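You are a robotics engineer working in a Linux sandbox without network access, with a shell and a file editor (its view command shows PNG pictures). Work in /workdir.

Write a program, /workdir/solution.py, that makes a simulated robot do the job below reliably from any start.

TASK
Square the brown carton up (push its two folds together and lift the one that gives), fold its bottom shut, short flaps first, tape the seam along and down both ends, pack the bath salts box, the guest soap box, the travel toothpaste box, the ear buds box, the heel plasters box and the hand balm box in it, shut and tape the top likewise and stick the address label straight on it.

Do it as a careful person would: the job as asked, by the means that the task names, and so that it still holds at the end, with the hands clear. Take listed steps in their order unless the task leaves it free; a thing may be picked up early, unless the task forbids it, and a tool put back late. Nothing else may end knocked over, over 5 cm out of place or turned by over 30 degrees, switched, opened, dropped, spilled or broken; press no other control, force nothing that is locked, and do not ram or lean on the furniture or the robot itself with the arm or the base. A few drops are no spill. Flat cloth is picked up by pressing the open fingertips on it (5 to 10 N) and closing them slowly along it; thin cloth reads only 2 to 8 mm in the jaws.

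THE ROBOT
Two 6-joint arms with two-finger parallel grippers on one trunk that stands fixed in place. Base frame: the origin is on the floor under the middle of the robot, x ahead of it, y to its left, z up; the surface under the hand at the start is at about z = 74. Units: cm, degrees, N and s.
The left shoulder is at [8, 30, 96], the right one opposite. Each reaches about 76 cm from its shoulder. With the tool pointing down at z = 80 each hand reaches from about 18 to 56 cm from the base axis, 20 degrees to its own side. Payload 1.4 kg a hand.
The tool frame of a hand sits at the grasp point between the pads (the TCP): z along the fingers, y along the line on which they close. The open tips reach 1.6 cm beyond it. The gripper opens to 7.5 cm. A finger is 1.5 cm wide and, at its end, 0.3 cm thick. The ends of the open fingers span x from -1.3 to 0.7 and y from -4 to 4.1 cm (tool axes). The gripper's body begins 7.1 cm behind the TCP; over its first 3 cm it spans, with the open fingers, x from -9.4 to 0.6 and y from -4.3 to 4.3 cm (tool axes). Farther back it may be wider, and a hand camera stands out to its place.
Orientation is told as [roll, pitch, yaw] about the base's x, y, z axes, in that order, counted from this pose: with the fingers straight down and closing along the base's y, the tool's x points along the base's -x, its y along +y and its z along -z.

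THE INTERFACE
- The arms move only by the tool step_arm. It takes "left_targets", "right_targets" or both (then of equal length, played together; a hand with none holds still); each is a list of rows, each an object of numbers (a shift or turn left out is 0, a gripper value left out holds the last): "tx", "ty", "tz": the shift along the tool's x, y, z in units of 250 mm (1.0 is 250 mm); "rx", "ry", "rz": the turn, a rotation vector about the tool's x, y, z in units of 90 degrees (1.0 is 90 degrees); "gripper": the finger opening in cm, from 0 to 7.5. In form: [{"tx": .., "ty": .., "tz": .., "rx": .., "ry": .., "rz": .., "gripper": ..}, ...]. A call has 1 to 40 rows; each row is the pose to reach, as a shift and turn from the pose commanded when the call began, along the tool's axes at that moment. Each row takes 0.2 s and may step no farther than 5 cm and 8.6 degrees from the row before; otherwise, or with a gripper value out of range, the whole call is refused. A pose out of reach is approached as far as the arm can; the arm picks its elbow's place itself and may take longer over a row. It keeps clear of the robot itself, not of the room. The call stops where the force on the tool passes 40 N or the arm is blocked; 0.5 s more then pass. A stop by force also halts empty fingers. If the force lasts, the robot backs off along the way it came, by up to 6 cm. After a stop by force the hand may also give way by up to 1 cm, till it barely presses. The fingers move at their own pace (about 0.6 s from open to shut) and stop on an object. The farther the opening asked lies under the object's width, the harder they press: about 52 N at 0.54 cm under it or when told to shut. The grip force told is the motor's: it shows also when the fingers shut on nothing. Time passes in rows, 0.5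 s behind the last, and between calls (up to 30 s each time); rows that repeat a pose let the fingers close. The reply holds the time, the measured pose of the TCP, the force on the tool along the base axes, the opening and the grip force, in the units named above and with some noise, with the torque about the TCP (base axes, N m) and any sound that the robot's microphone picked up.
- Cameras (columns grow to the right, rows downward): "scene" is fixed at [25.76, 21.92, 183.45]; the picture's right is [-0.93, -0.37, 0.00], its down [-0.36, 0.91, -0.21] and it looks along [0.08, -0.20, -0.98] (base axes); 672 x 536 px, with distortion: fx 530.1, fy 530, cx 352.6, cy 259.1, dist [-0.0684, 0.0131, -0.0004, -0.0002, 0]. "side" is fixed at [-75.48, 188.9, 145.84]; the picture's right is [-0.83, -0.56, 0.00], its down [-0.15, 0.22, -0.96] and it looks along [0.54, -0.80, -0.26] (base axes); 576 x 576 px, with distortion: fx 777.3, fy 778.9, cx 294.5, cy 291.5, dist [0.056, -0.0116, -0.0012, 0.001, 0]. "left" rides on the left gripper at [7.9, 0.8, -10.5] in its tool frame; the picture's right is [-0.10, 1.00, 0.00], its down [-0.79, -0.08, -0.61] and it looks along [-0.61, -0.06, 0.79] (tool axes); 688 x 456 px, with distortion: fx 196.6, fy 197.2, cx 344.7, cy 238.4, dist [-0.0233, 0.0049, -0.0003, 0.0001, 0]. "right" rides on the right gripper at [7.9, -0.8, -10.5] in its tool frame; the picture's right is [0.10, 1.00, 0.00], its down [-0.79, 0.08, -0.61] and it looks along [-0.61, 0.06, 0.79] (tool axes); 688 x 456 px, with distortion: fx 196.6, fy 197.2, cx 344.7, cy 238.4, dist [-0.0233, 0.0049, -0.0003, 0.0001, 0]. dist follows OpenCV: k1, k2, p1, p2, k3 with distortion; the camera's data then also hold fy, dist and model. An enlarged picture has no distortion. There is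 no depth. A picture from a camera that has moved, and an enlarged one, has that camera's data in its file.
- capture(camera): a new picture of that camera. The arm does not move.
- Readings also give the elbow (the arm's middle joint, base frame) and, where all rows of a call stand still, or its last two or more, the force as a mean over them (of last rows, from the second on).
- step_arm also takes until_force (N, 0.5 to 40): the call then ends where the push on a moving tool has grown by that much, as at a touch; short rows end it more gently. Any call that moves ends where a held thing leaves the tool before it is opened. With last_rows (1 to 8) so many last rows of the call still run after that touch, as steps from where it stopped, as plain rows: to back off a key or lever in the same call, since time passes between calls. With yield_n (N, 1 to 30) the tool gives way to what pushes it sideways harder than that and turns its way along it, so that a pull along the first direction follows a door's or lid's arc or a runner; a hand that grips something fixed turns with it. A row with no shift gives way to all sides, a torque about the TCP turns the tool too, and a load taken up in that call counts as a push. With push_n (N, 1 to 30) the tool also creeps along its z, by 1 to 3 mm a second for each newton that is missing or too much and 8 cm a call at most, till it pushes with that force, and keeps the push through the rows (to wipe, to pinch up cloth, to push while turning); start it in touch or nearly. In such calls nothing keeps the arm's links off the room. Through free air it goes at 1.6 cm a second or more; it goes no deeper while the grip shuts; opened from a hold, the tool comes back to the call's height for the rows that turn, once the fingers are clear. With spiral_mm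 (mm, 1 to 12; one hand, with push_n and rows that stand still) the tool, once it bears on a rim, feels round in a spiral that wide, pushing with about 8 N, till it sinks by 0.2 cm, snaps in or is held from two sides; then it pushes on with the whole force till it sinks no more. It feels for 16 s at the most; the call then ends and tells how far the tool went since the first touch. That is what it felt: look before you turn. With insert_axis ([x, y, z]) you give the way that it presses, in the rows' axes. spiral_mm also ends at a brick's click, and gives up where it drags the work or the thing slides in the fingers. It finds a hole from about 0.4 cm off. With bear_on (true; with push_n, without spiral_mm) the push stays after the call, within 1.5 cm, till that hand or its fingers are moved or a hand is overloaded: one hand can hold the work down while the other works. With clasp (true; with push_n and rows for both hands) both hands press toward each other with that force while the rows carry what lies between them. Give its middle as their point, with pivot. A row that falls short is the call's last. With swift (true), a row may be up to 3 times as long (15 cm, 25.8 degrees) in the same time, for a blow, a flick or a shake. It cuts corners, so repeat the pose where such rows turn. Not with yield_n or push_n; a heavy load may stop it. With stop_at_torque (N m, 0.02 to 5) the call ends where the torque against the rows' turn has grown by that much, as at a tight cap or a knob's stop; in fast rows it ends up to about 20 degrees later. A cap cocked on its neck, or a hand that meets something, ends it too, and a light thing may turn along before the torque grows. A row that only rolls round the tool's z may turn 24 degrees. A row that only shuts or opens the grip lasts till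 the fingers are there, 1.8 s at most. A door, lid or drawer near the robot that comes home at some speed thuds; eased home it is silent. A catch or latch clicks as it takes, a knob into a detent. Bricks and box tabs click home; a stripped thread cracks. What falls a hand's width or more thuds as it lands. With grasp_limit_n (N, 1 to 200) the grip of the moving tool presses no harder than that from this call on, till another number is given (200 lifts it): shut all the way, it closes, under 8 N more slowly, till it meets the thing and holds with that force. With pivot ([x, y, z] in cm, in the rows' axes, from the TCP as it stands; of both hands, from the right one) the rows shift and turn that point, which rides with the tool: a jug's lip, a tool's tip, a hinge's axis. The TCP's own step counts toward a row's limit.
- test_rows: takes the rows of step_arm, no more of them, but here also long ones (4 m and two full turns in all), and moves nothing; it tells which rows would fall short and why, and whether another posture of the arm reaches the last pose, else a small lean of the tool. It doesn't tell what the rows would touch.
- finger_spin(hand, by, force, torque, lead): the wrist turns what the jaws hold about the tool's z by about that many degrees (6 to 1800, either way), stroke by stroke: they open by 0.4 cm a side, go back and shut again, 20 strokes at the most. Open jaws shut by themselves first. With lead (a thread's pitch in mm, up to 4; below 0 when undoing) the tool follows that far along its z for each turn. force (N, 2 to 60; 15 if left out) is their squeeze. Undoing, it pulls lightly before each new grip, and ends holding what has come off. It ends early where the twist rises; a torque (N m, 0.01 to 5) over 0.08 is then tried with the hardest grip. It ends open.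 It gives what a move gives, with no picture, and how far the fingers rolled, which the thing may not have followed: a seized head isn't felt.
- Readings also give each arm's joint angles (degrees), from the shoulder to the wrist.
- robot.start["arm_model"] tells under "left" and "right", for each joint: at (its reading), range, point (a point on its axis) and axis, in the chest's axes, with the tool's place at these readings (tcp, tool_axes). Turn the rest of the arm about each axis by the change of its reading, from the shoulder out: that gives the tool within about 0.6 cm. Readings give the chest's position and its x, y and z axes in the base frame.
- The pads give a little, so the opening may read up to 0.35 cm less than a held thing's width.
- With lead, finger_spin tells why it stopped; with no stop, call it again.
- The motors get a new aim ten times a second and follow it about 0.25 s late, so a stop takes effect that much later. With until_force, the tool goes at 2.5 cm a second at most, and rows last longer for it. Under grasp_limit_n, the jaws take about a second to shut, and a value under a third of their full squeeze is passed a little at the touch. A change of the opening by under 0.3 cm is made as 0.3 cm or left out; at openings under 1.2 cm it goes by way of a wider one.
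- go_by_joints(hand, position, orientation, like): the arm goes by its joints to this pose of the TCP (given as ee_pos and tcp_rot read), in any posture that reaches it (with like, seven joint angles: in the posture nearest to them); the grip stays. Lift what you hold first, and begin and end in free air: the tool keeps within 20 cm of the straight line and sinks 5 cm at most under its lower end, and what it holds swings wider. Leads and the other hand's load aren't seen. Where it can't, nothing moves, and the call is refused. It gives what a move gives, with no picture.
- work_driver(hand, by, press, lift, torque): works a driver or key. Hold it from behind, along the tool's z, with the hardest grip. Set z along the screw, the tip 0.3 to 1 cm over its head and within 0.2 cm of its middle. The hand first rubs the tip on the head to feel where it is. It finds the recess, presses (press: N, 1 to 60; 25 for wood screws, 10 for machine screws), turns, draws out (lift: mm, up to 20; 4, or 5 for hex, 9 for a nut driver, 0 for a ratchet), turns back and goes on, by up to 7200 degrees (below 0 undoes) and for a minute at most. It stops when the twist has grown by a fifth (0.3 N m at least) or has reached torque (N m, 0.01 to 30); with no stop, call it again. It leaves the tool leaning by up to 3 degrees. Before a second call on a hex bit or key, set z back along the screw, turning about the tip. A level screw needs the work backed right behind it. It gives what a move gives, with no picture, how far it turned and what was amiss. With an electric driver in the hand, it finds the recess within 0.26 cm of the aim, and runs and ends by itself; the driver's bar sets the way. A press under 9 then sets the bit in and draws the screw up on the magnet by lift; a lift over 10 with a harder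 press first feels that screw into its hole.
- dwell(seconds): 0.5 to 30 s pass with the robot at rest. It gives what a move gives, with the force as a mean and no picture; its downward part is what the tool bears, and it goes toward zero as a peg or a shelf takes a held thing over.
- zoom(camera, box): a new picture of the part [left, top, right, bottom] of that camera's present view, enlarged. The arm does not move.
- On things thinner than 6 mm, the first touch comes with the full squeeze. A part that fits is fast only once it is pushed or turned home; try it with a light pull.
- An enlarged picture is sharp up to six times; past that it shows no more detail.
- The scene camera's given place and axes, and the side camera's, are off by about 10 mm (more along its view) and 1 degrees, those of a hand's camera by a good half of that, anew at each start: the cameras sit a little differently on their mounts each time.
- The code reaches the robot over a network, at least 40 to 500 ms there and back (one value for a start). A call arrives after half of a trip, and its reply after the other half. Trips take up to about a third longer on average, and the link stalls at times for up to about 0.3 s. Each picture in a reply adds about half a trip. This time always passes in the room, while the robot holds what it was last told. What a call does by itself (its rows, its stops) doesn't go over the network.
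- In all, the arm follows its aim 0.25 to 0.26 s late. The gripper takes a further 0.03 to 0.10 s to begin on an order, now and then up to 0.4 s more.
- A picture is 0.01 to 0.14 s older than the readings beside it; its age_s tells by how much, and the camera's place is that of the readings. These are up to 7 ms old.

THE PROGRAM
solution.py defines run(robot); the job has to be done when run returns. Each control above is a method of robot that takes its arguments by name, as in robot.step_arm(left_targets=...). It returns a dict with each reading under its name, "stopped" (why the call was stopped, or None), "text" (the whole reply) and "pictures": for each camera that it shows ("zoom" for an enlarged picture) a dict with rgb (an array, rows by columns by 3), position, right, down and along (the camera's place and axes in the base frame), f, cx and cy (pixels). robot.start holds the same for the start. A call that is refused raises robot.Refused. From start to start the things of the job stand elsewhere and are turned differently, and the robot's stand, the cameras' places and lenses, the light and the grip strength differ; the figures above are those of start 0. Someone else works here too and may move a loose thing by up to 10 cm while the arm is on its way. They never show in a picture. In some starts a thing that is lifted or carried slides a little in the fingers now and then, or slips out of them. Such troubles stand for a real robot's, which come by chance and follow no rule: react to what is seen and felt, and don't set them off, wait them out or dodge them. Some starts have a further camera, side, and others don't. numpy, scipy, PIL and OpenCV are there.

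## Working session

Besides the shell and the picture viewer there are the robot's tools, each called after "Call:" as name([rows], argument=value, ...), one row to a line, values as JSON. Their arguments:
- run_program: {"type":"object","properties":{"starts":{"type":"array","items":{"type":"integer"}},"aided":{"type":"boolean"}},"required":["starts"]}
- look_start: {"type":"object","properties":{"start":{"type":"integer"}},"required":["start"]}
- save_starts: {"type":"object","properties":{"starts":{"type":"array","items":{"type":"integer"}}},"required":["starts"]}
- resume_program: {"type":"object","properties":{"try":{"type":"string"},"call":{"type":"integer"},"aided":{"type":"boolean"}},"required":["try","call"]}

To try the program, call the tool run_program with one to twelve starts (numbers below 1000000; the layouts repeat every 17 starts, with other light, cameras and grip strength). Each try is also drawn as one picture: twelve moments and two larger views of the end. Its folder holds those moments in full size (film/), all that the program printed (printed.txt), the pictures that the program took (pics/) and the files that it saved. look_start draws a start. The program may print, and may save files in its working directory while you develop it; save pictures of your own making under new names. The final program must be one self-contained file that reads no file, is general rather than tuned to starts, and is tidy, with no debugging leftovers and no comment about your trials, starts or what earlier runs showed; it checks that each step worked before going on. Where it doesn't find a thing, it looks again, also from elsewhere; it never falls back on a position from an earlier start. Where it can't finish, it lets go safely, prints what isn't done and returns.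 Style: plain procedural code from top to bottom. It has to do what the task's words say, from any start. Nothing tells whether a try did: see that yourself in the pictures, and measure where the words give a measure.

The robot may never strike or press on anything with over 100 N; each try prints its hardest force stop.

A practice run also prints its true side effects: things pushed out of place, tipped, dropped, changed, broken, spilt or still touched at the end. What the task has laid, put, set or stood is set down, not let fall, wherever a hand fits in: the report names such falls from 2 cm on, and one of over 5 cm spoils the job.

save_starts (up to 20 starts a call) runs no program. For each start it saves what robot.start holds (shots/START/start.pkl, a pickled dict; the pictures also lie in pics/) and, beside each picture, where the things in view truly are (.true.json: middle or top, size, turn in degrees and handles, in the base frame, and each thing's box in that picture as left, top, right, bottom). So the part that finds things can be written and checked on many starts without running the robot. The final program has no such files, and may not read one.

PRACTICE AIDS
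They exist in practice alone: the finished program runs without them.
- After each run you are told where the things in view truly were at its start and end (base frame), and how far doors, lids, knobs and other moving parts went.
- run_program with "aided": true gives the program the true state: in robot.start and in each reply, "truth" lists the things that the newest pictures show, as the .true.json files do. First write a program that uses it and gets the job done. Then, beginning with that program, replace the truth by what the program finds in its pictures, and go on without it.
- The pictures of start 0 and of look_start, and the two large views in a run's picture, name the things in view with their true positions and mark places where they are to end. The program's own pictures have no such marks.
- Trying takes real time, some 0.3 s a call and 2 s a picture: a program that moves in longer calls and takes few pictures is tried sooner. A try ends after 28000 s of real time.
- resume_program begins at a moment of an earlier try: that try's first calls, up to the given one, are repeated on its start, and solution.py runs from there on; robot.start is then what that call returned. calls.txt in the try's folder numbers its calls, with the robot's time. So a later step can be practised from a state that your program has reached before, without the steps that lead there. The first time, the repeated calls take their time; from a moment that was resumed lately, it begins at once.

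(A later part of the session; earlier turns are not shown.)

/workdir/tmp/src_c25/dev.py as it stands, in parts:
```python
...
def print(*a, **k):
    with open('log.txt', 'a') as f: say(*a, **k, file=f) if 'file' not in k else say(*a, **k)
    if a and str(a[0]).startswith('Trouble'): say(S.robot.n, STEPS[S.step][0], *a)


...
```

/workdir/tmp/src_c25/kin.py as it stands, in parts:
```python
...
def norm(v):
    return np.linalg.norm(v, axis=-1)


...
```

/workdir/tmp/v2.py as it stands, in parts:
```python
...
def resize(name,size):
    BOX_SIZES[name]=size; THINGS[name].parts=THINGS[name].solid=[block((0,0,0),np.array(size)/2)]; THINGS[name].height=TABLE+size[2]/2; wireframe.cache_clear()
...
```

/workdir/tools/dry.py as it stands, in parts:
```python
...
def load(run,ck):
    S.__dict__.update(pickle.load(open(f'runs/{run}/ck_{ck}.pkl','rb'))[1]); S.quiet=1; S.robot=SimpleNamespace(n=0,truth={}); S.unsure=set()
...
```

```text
truly, at the start (base frame, cm): brown carton middle [40.7, -9.2, 74.2], turned -97.0 degrees; bath salts box middle [35.6, 24.6, 76.0], turned 100.0 degrees; brown carton inside top [36.3, -8.6, 81.8], turned -97.0 degrees; guest soap box middle [64.8, 3.6, 75.5], turned -128.0 degrees; travel toothpaste box middle [42.5, 38.5, 75.4], turned 46.0 degrees; ear buds box middle [59.1, -33.4, 75.9], turned -145.0 degrees; heel plasters box middle [36.3, 8.7, 75.2], turned 22.0 degrees; hand balm box middle [32.0, -40.3, 76.0], turned -104.0 degrees; address label middle [58.5, 24.9, 81.5], turned -98.0 degrees; brown carton back wall middle [38.8, -24.1, 75.1], turned to 178.0 degrees (shut 90.0, open 0.0); brown carton back bottom flap middle [30.0, -22.9, 75.1], turned to 0.0 degrees (shut 90.0, open 0.0); brown carton right bottom flap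 middle [29.9, -26.4, 74.4], turned to -0.0 degrees (shut 90.0, open 0.0); brown carton back top flap middle [47.6, -25.2, 75.1], turned to 0.0 degrees (shut 90.0, open 0.0); brown carton front bottom flap middle [31.9, -8.0, 74.2], turned to 0.0 degrees (shut 90.0, open 0.0); brown carton left wall middle [41.2, -5.7, 74.8], turned to 2.0 degrees (shut 90.0, open 0.0); brown carton left bottom flap middle [32.8, -4.6, 74.8], turned to 0.0 degrees (shut 90.0, open 0.0)
truly, at the end (base frame, cm): brown carton middle [52.6, -1.4, 79.2], turned -28.0 degrees; bath salts box middle [49.7, -5.0, 76.6], turned -26.0 degrees; brown carton inside top [49.0, -8.2, 74.8], turned -28.0 degrees; guest soap box middle [53.4, -13.2, 76.2], turned 152.0 degrees; travel toothpaste box middle [43.7, -9.1, 76.1], turned 152.0 degrees; ear buds box middle [49.9, -6.2, 80.4], turned -120.0 degrees; heel plasters box middle [57.3, -8.1, 75.9], turned -27.0 degrees; hand balm box middle [46.5, -12.4, 79.6], turned -28.0 degrees; address label middle [50.5, -4.6, 84.5], turned -118.0 degrees; brown carton back wall middle [46.0, -15.2, 79.2], turned to 92.4 degrees (shut 90.0, open 0.0); brown carton back top flap middle [47.7, -11.9, 84.3], turned to 90.2 degrees (shut 90.0, open 0.0); brown carton right top flap middle [55.7, -11.9, 83.9], turned to 90.0 degrees (shut 90.0, open 0.0); label feeder middle [61.1, 24.6, 77.7], turned -98.0 degrees; brown carton left top flap middle [42.8, -4.7, 83.9], turned to 90.0 degrees (shut 90.0, open 0.0); brown carton back bottom flap middle [47.7, -11.9, 74.2], turned to 90.0 degrees (shut 90.0, open 0.0); brown carton front top flap middle [50.8, -4.8, 84.3], turned to 90.3 degrees (shut 90.0, open 0.0)
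truly, parts that move: brown carton back wall turns from 90 (shut) to 0 (open) degrees: 178 at the start, 48.3 to 178 on the way, 92.4 at the end; brown carton back bottom flap turns from 90 (shut) to 0 (open) degrees: 0 at the start, -11.5 to 90.3 on the way, 90 at the end; brown carton right bottom flap turns from 90 (shut) to 0 (open) degrees: -0 at the start, -0.1 to 148.3 on the way, 89.7 at the end; brown carton back top flap turns from 90 (shut) to 0 (open) degrees: 0 at the start, -3.8 to 90.3 on the way, 90.2 at the end; brown carton front bottom flap turns from 90 (shut) to 0 (open) degrees: 0 at the start, -1 to 90.4 on the way, 90 at the end; brown carton left wall turns from 90 (shut) to 0 (open) degrees: 2 at the start, 2 to 131.7 on the way, 87.6 at the end; brown carton left bottom flap turns from 90 (shut) to 0 (open) degrees: 0 at the start, 0 to 152.1 on the way, 89.7 at the end; brown carton left top flap turns from 90 (shut) to 0 (open) degrees: 0 at the start, 0 to 144 on the way, 90 at the end
The parcel is packed, taped and labelled.

start 231: the program ran to its end; ended at 2445 s after 1011 calls; force stops 0; side effects: none; picture: runs/138_start231/film.png
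truly, at the start (base frame, cm): brown carton middle [30.2, -1.0, 74.2], turned -58.0 degrees; bath salts box middle [20.2, 40.5, 76.0], turned -99.0 degrees; brown carton inside top [26.4, -3.4, 81.8], turned -58.0 degrees; guest soap box middle [32.1, 34.9, 75.5], turned 103.0 degrees; travel toothpaste box middle [48.5, 16.3, 75.4], turned -30.0 degrees; ear buds box middle [52.0, 3.3, 75.9], turned 9.0 degrees; heel plasters box middle [22.9, 21.3, 75.2], turned -113.0 degrees; hand balm box middle [52.2, -30.2, 76.0], turned -179.0 degrees; address label middle [45.9, 34.7, 81.5], turned -82.0 degrees; brown carton left bottom flap middle [21.1, -2.6, 74.8], turned to 0.0 degrees (shut 90.0, open 0.0); brown carton front bottom flap middle [22.7, -5.7, 74.2], turned to 0.0 degrees (shut 90.0, open 0.0); brown carton left wall middle [28.3, 2.0, 74.8], turned to 2.0 degrees (shut 90.0, open 0.0); brown carton back bottom flap middle [30.7, -18.4, 75.1], turned to 0.0 degrees (shut 90.0, open 0.0); brown carton back wall middle [38.2, -13.6, 75.1], turned to 178.0 degrees (shut 90.0, open 0.0); brown carton left top flap middle [35.5, 6.5, 74.8], turned to 0.0 degrees (shut 90.0, open 0.0); brown carton front top flap middle [37.7, 3.8, 74.2], turned to 0.0 degrees (shut 90.0, open 0.0)
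truly, at the end (base frame, cm): brown carton middle [51.1, 1.7, 79.2], turned -23.0 degrees; brown carton inside top [48.1, -5.3, 74.8], turned -23.0 degrees; guest soap box middle [52.9, -10.1, 76.2], turned -23.0 degrees; travel toothpaste box middle [42.8, -6.7, 76.1], turned 157.0 degrees; ear buds box middle [48.8, -3.2, 80.4], turned 63.0 degrees; heel plasters box middle [56.4, -4.8, 75.9], turned 159.0 degrees; hand balm box middle [46.0, -9.5, 79.6], turned 157.0 degrees; address label middle [49.0, -2.1, 84.5], turned -114.0 degrees; red tape gun middle [38.7, -45.3, 76.9], turned 12.0 degrees; label feeder middle [48.5, 35.1, 77.7], turned -82.0 degrees; brown carton back wall middle [45.6, -12.6, 79.2], turned to 92.4 degrees (shut 90.0, open 0.0); brown carton back top flap middle [47.1, -9.1, 84.3], turned to 90.3 degrees (shut 90.0, open 0.0); brown carton right top flap middle [55.1, -8.5, 83.9], turned to 90.0 degrees (shut 90.0, open 0.0); brown carton left top flap middle [41.6, -2.4, 83.9], turned to 90.0 degrees (shut 90.0, open 0.0); brown carton back bottom flap middle [47.1, -9.1, 74.2], turned to 90.0 degrees (shut 90.0, open 0.0); brown carton front top flap middle [49.6, -1.8, 84.3], turned to 90.3 degrees (shut 90.0, open 0.0)
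truly, parts that move: brown carton left bottom flap turns from 90 (shut) to 0 (open) degrees: 0 at the start, -0.1 to 152.4 on the way, 89.7 at the end; brown carton front bottom flap turns from 90 (shut) to 0 (open) degrees: 0 at the start, -1 to 90.4 on the way, 90 at the end; brown carton left wall turns from 90 (shut) to 0 (open) degrees: 2 at the start, 2 to 135 on the way, 87.6 at the end; brown carton back bottom flap turns from 90 (shut) to 0 (open) degrees: 0 at the start, -13.8 to 90.4 on the way, 90 at the end; brown carton back wall turns from 90 (shut) to 0 (open) degrees: 178 at the start, 45 to 178 on the way, 92.4 at the end; brown carton left top flap turns from 90 (shut) to 0 (open) degrees: 0 at the start, 0 to 146.4 on the way, 90 at the end; brown carton front top flap turns from 90 (shut) to 0 (open) degrees: 0 at the start, -1.9 to 90.3 on the way, 90.3 at the end; brown carton back top flap turns from 90 (shut) to 0 (open) degrees: 0 at the start, -3.1 to 90.4 on the way, 90.3 at the end
Trouble: the roller does not get onto the flaps
The parcel is packed, taped and labelled.

start 232: the program ran to its end; ended at 2541 s after 1005 calls; force stops 0; side effects: none; picture: runs/138_start232/film.png
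truly, at the start (base frame, cm): brown carton middle [35.5, 11.6, 74.2], turned -84.0 degrees; bath salts box middle [33.5, 51.9, 76.0], turned 146.0 degrees; brown carton inside top [31.0, 11.1, 81.8], turned -84.0 degrees; guest soap box middle [32.4, 29.2, 75.5], turned 80.0 degrees; travel toothpaste box middle [34.2, 39.9, 75.4], turned 15.0 degrees; ear buds box middle [57.7, 4.2, 75.9], turned -167.0 degrees; heel plasters box middle [56.2, 21.4, 75.2], turned 22.0 degrees; hand balm box middle [26.8, -19.7, 76.0], turned 92.0 degrees; address label middle [50.1, 34.9, 81.5], turned -89.0 degrees; brown carton back bottom flap middle [28.3, -4.3, 75.1], turned to 0.0 degrees (shut 90.0, open 0.0); brown carton back wall middle [37.2, -3.3, 75.1], turned to 178.0 degrees (shut 90.0, open 0.0); brown carton front bottom flap middle [26.6, 10.6, 74.2], turned to 0.0 degrees (shut 90.0, open 0.0); brown carton left bottom flap middle [26.6, 14.1, 74.8], turned to 0.0 degrees (shut 90.0, open 0.0); brown carton left wall middle [35.1, 15.1, 74.8], turned to 2.0 degrees (shut 90.0, open 0.0); brown carton back top flap middle [46.0, -2.3, 75.1], turned to 0.0 degrees (shut 90.0, open 0.0); brown carton front top flap middle [44.3, 12.6, 74.2], turned to 0.0 degrees (shut 90.0, open 0.0)
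truly, at the end (base frame, cm): brown carton middle [52.4, -1.4, 79.2], turned -28.0 degrees; bath salts box middle [49.1, -5.0, 76.6], turned -32.0 degrees; brown carton inside top [48.9, -8.2, 74.8], turned -28.0 degrees; guest soap box middle [53.9, -13.5, 76.2], turned -33.0 degrees; travel toothpaste box middle [43.3, -9.2, 76.1], turned 152.0 degrees; ear buds box middle [49.6, -6.3, 80.4], turned -120.0 degrees; heel plasters box middle [56.9, -8.1, 75.9], turned -31.0 degrees; hand balm box middle [46.4, -12.5, 79.6], turned 152.0 degrees; address label middle [50.6, -5.0, 84.6], turned -117.0 degrees; red tape gun middle [44.7, -35.8, 76.9], turned 20.0 degrees; label feeder middle [52.7, 34.9, 77.7], turned -89.0 degrees; brown carton back wall middle [45.7, -15.2, 79.2], turned to 92.0 degrees (shut 90.0, open 0.0); brown carton back top flap middle [47.5, -11.9, 84.3], turned to 90.2 degrees (shut 90.0, open 0.0); brown carton right top flap middle [55.5, -11.9, 83.9], turned to 90.0 degrees (shut 90.0, open 0.0); brown carton left top flap middle [42.6, -4.8, 83.9], turned to 90.0 degrees (shut 90.0, open 0.0); brown carton back bottom flap middle [47.5, -11.9, 74.2], turned to 90.0 degrees (shut 90.0, open 0.0)
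truly, parts that move: brown carton back bottom flap turns from 90 (shut) to 0 (open) degrees: 0 at the start, -11.6 to 90.4 on the way, 90 at the end; brown carton back wall turns from 90 (shut) to 0 (open) degrees: 178 at the start, 45 to 178 on the way, 92 at the end; brown carton front bottom flap turns from 90 (shut) to 0 (open) degrees: 0 at the start, -0.6 to 90.4 on the way, 90 at the end; brown carton left bottom flap turns from 90 (shut) to 0 (open) degrees: 0 at the start, 0 to 152.1 on the way, 89.7 at the end; brown carton left wall turns from 90 (shut) to 0 (open) degrees: 2 at the start, 2 to 135 on the way, 88 at the end; brown carton back top flap turns from 90 (shut) to 0 (open) degrees: 0 at the start, -2.8 to 90.3 on the way, 90.2 at the end; brown carton front top flap turns from 90 (shut) to 0 (open) degrees: 0 at the start, -1.6 to 90.3 on the way, 90.3 at the end; brown carton left top flap turns from 90 (shut) to 0 (open) degrees: 0 at the start, 0 to 131.2 on the way, 90 at the end
Trouble: the guest soap box has moved
The parcel is packed, taped and labelled.
```

```bash
cd /workdir && cmp solution.py tmp/final_138.py && ls runs/138_start231/ runs/138_start231/film && ls runs/138_start231/pics | wc -l && ls runs/138_start231/pics | tail -30 | tr '\n' ' ' && cat runs/138_start231/printed.txt && ls tools
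```

```text
runs/138_start231/:
calls.txt
film
film.png
pics
printed.txt
solution.py

runs/138_start231/film:
00_0s.png
01_86s.png
02_203s.png
03_322s.png
04_493s.png
05_690s.png
06_850s.png
07_1176s.png
08_1613s.png
09_1993s.png
10_2195s.png
11_2445s.png
608
936_zoom.json 936_zoom.png 940_zoom.json 940_zoom.png 941_zoom.json 941_zoom.png 942_zoom.json 942_zoom.png 950_zoom.json 950_zoom.png 951_zoom.json 951_zoom.png 952_zoom.json 952_zoom.png 953_zoom.json 953_zoom.png 954_zoom.json 954_zoom.png 957_zoom.json 957_zoom.png 958_zoom.json 958_zoom.png 964_zoom.json 964_zoom.png 965_zoom.json 965_zoom.png 966_zoom.json 966_zoom.png 967_zoom.json 967_zoom.png Trouble: the roller does not get onto the flaps
The parcel is packed, taped and labelled.
ck_from_rec.py
common.py
dry.py
fit0.py
fr.py
hand.py
hand_view.py
ik_clasp.py
ik_fold.py
ik_tape.py
ik_tape2.py
ik_tip.py
kin_check.py
kin_check2.py
last.sh
layouts.py
lib.py
mont.py
overview.py
p.sh
pics.py
reach.py
ss.py
sub.py
surv.py
sv.py
tr.py
unused.py
```

View /workdir/runs/138_start231/film.png

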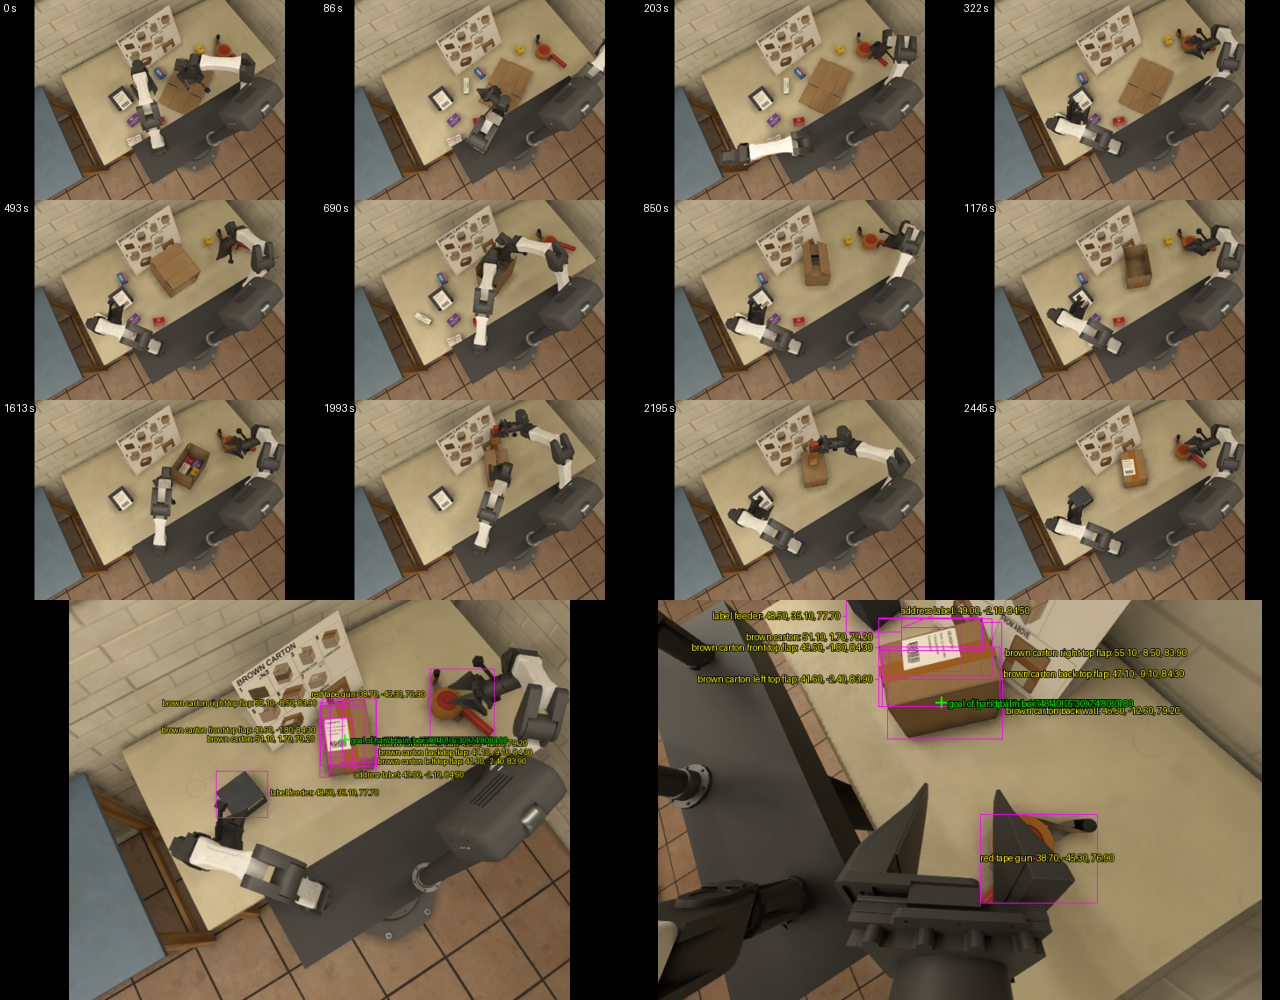

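```bash
cd /workdir && cat runs/138_start231/pics/967_zoom.json; echo; cat > tools/proof.py <<'E'
import sys,glob,json,re,os,cv2,numpy as np
def pics(d):
    out=[]
    for f in glob.glob(d+'/pics/*.json'):
        n=int(os.path.basename(f).split('_')[0]); j=json.load(open(f)); out.append((n,f[:-5]+'.png',j))
    return sorted(out,key=lambda t:t[0])
d=sys.argv[1]
calls={int(l.split()[0]):l.split() for l in open(d+'/calls.txt') if l.split()[0].isdigit()}
for n,f,j in pics(d):
    if calls.get(n-1,[''])[-1]=='dwell' : print(n,calls[n],np.round(j.get('position')))
print([p[0] for p in pics(d)][-30:], max(calls))
E
python3 tools/proof.py runs/138_start231
```

```text
{"position": [34.35, 38.51, 111.95], "right": [-0.8225, -0.5679, 0.0327], "down": [-0.566, 0.8114, -0.1456], "along": [0.0562, -0.1383, -0.9889], "f": 557.5, "cx": 159.4, "cy": 692.0, "age_s": 0.091}
22 ['22', '54.7', 's', 'capture'] [26. 40. 93.]
26 ['26', '67.6', 's', 'capture'] [ 43.  12. 101.]
176 ['176', '421.7', 's', 'step_arm'] [ -3.  30. 211.]
413 ['413', '1005.1', 's', 'zoom'] [ -3.  30. 211.]
740 ['740', '1789.4', 's', 'step_arm'] [ -3.  30. 211.]
954 ['954', '2303.3', 's', 'zoom'] [ 37. -39. 112.]
[953, 954, 957, 958, 964, 965, 966, 967, 1006, 1007, 1008, 1009, 1012, 1017, 1021, 1022, 1026, 1027, 1033, 1052, 1053, 1054, 1055, 1056, 1057, 1061, 1062, 1074, 1075, 1076] 1011
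```

```bash
cd /workdir && cat > tools/proof.py <<'E'
import sys,glob,json,re,os,cv2,numpy as np
def pics(d):
    out=[]
    for f in glob.glob(d+'/pics/*.json'):
        n=int(os.path.basename(f).split('_')[0]); j=json.load(open(f))
        if n>0: out.append((n,f[:-5]+'.png',j))
    return sorted(out,key=lambda t:t[0])
def tile(f,w=200,h=200):
    im=cv2.imread(f); s=min(w/im.shape[1],h/im.shape[0]); im=cv2.resize(im,None,fx=s,fy=s,interpolation=cv2.INTER_AREA)
    out=np.zeros((h,w,3),np.uint8); out[:im.shape[0],:im.shape[1]]=im[:h,:w]; return out
rows=[]
for d in sys.argv[2:]:
    calls=[l.split() for l in open(d+'/calls.txt') if l.split()[0].isdigit()]
    shots=[k for k,c in enumerate(calls) if c[-1] in('zoom','capture')]
    P=pics(d); assert len(P)==len(shots),(len(P),len(shots))
    scene=lambda i:P[i][2]['position'][2]>150 and abs(P[i][2]['along'][2])>0.6
    ends=[i for i,k in enumerate(shots) if calls[k-1][-1]=='dwell' and calls[k][-1]=='zoom' and calls[k+1][-1]=='step_arm' and k>200 and not scene(i) and abs(np.dot(P[i][2]['along'][:2],(0.89,-0.45)))>0.35 and np.linalg.norm(np.array(P[i][2]['position'][:2])-(49,-8))<40]
    print(d,[(shots[i],np.round(P[i][2]['position']).tolist()) for i in ends])
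    ends=ends[:2]+ends[-2:]
    before=lambda i:next(j for j in range(i,0,-1) if scene(j))
    long_rests=[k for k,c in enumerate(calls) if c[-1]=='dwell' and float(c[1])-float(calls[k-1][1])>19.5 and k>shots[ends[1]]]
    first=next(i for i,k in enumerate(shots) if k>long_rests[0]-58)
    full=next(j for j in range(first-6,len(P)) if scene(j))
    sc=[j for j in range(ends[3],len(P)) if scene(j)]
    sel=[before(ends[0]),ends[0],ends[1],full,before(ends[2]),ends[2],ends[3],sc[-5]]
    row=np.hstack([tile(P[i][1]) for i in sel]); cv2.putText(row,d[-3:],(2,16),0,0.6,(0,255,255),2); rows.append(row)
cv2.imwrite(sys.argv[1],np.vstack(rows))
E
python3 tools/proof.py tmp/proofA.png runs/138_start22[1-6]; python3 tools/proof.py tmp/proofB.png runs/138_start22[7-9] runs/138_start23[0-2]
```

```text
runs/138_start221 [(486, [25.0, 7.0, 92.0]), (491, [62.0, -28.0, 102.0]), (991, [25.0, 7.0, 86.0]), (996, [61.0, -29.0, 94.0])]
runs/138_start222 [(414, [25.0, 6.0, 91.0]), (419, [62.0, -26.0, 104.0]), (889, [25.0, 6.0, 86.0]), (894, [61.0, -27.0, 96.0])]
runs/138_start223 [(478, [27.0, 2.0, 90.0]), (484, [61.0, -26.0, 103.0]), (986, [27.0, 6.0, 87.0]), (991, [61.0, -27.0, 95.0])]
runs/138_start224 [(392, [25.0, 5.0, 93.0]), (397, [63.0, -27.0, 104.0]), (870, [23.0, 8.0, 93.0]), (875, [62.0, -27.0, 97.0])]
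runs/138_start225 [(464, [26.0, 7.0, 92.0]), (469, [64.0, -27.0, 101.0]), (919, [26.0, 7.0, 87.0]), (924, [62.0, -28.0, 93.0])]
runs/138_start226 [(445, [27.0, 2.0, 89.0]), (451, [63.0, -27.0, 101.0]), (899, [26.0, 6.0, 86.0]), (904, [62.0, -27.0, 94.0])]
runs/138_start227 [(573, [27.0, 1.0, 90.0]), (579, [63.0, -27.0, 104.0]), (1084, [27.0, 5.0, 86.0]), (1089, [61.0, -28.0, 96.0])]
runs/138_start228 [(451, [26.0, 4.0, 92.0]), (456, [62.0, -27.0, 104.0]), (935, [26.0, 6.0, 86.0]), (940, [61.0, -29.0, 96.0])]
runs/138_start229 [(458, [26.0, 7.0, 91.0]), (463, [62.0, -26.0, 104.0]), (929, [27.0, 7.0, 86.0]), (934, [60.0, -26.0, 96.0])]
runs/138_start230 [(432, [27.0, 3.0, 89.0]), (438, [63.0, -27.0, 102.0]), (906, [27.0, 7.0, 86.0]), (911, [62.0, -29.0, 94.0])]
runs/138_start231 [(412, [22.0, 5.0, 95.0]), (417, [61.0, -27.0, 102.0]), (948, [24.0, 7.0, 88.0])]
runs/138_start232 [(438, [27.0, 1.0, 90.0]), (444, [62.0, -28.0, 104.0]), (942, [26.0, 6.0, 87.0]), (947, [60.0, -29.0, 97.0])]
```

```bash
cd /workdir && sed -i 's/ and abs(np.dot(P\[i\]\[2\]\[.along.\]\[:2\],(0.89,-0.45)))>0.35//' tools/proof.py && python3 tools/proof.py tmp/proofB.png runs/138_start22[7-9] runs/138_start23[0-2] | grep 231
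```

```text
runs/138_start231 [(412, [22.0, 5.0, 95.0]), (417, [61.0, -27.0, 102.0]), (948, [24.0, 7.0, 88.0]), (953, [55.0, -25.0, 89.0])]
```

View /workdir/tmp/proofA.png

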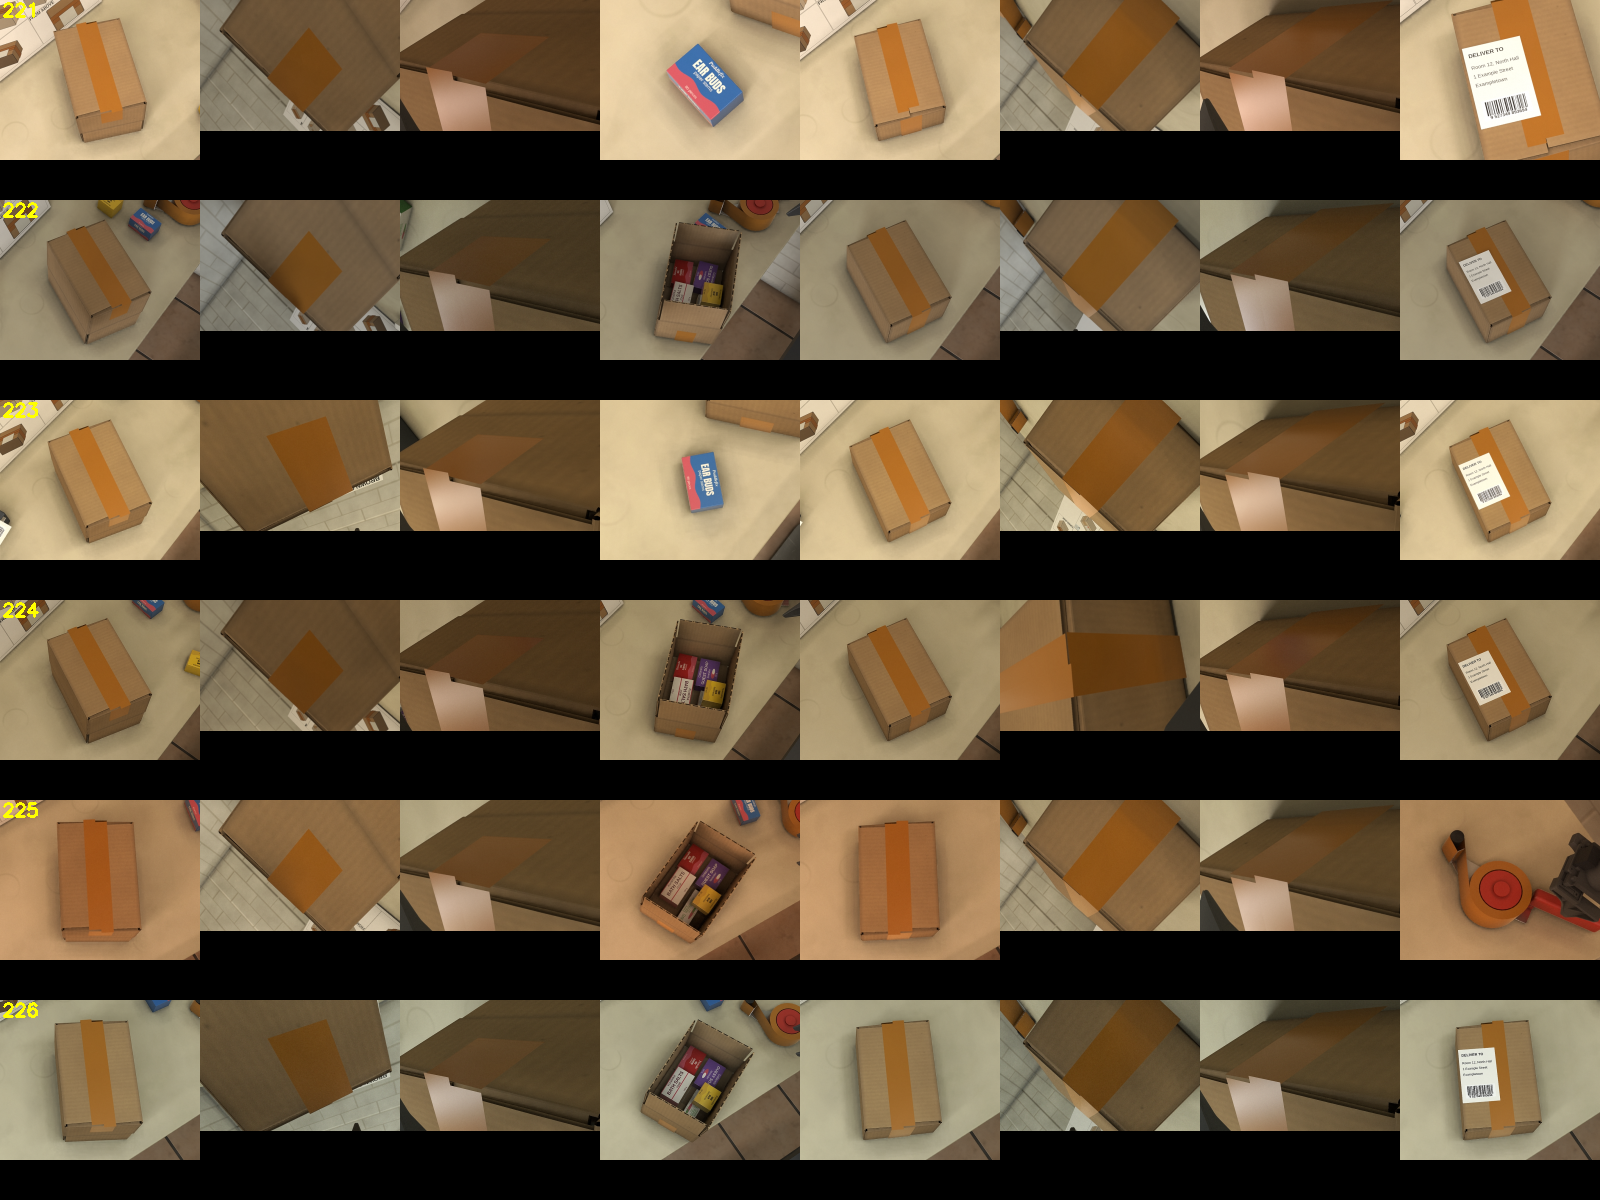

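View /workdir/tmp/proofB.png

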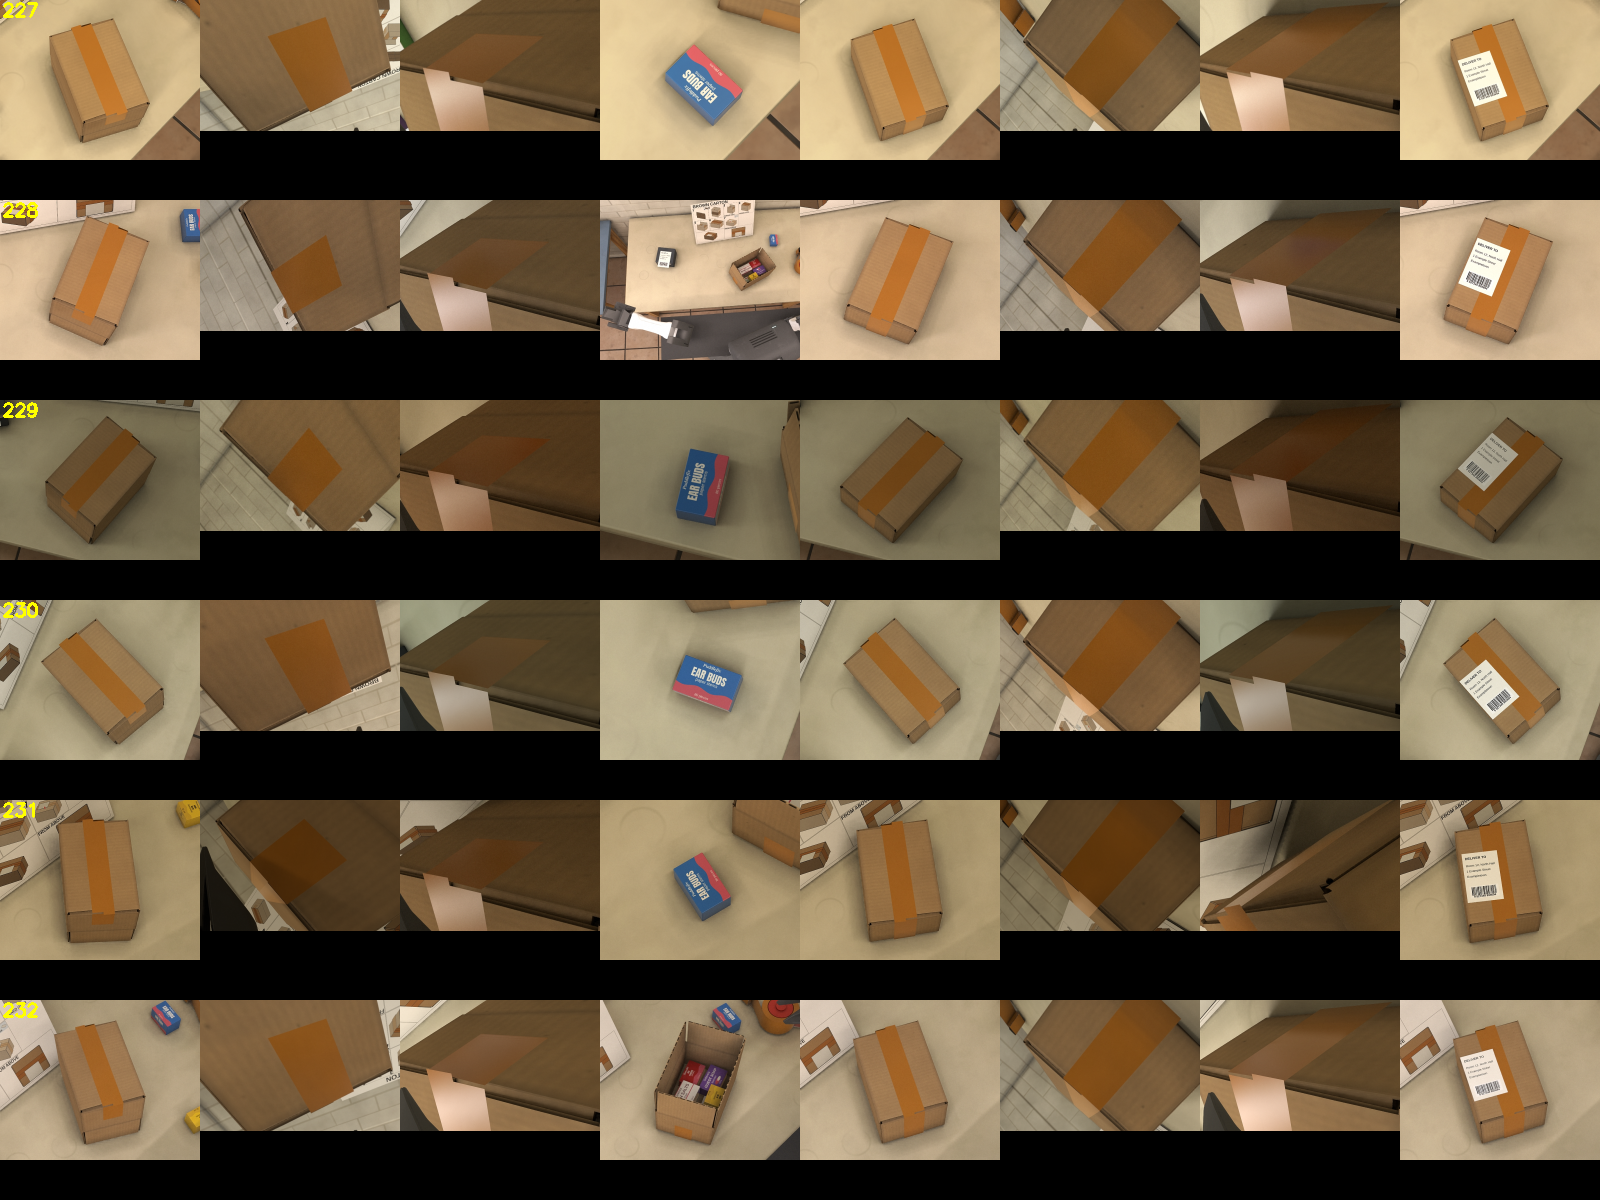

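```bash
cd /workdir && cat > tmp/v.py <<'E'
import sys; sys.argv=['x','tmp/x.png']
src=open('tools/proof.py').read().split('rows=[]')[0]; exec(src)
def at(d,ks):
    calls=[l.split() for l in open(d+'/calls.txt') if l.split()[0].isdigit()]
    shots=[k for k,c in enumerate(calls) if c[-1] in('zoom','capture')]
    P=pics(d); return [P[i][1] for i,k in enumerate(shots) if k in ks]
a=at('runs/138_start221',range(984,998)); b=at('runs/138_start231',range(941,955))
print(a,b)
cv2.imwrite('tmp/x.png',np.vstack([np.hstack([tile(f,520,400) for f in r]) for r in (a[-6:-3],a[-3:],b[-6:-3],b[-3:])]))
E
python3 tmp/v.py
```

```text
['runs/138_start221/pics/1051_zoom.png', 'runs/138_start221/pics/1052_zoom.png', 'runs/138_start221/pics/1053_zoom.png', 'runs/138_start221/pics/1054_zoom.png', 'runs/138_start221/pics/1057_zoom.png', 'runs/138_start221/pics/1063_zoom.png'] ['runs/138_start231/pics/1006_zoom.png', 'runs/138_start231/pics/1007_zoom.png', 'runs/138_start231/pics/1008_zoom.png', 'runs/138_start231/pics/1009_zoom.png', 'runs/138_start231/pics/1012_zoom.png', 'runs/138_start231/pics/1017_zoom.png']
```

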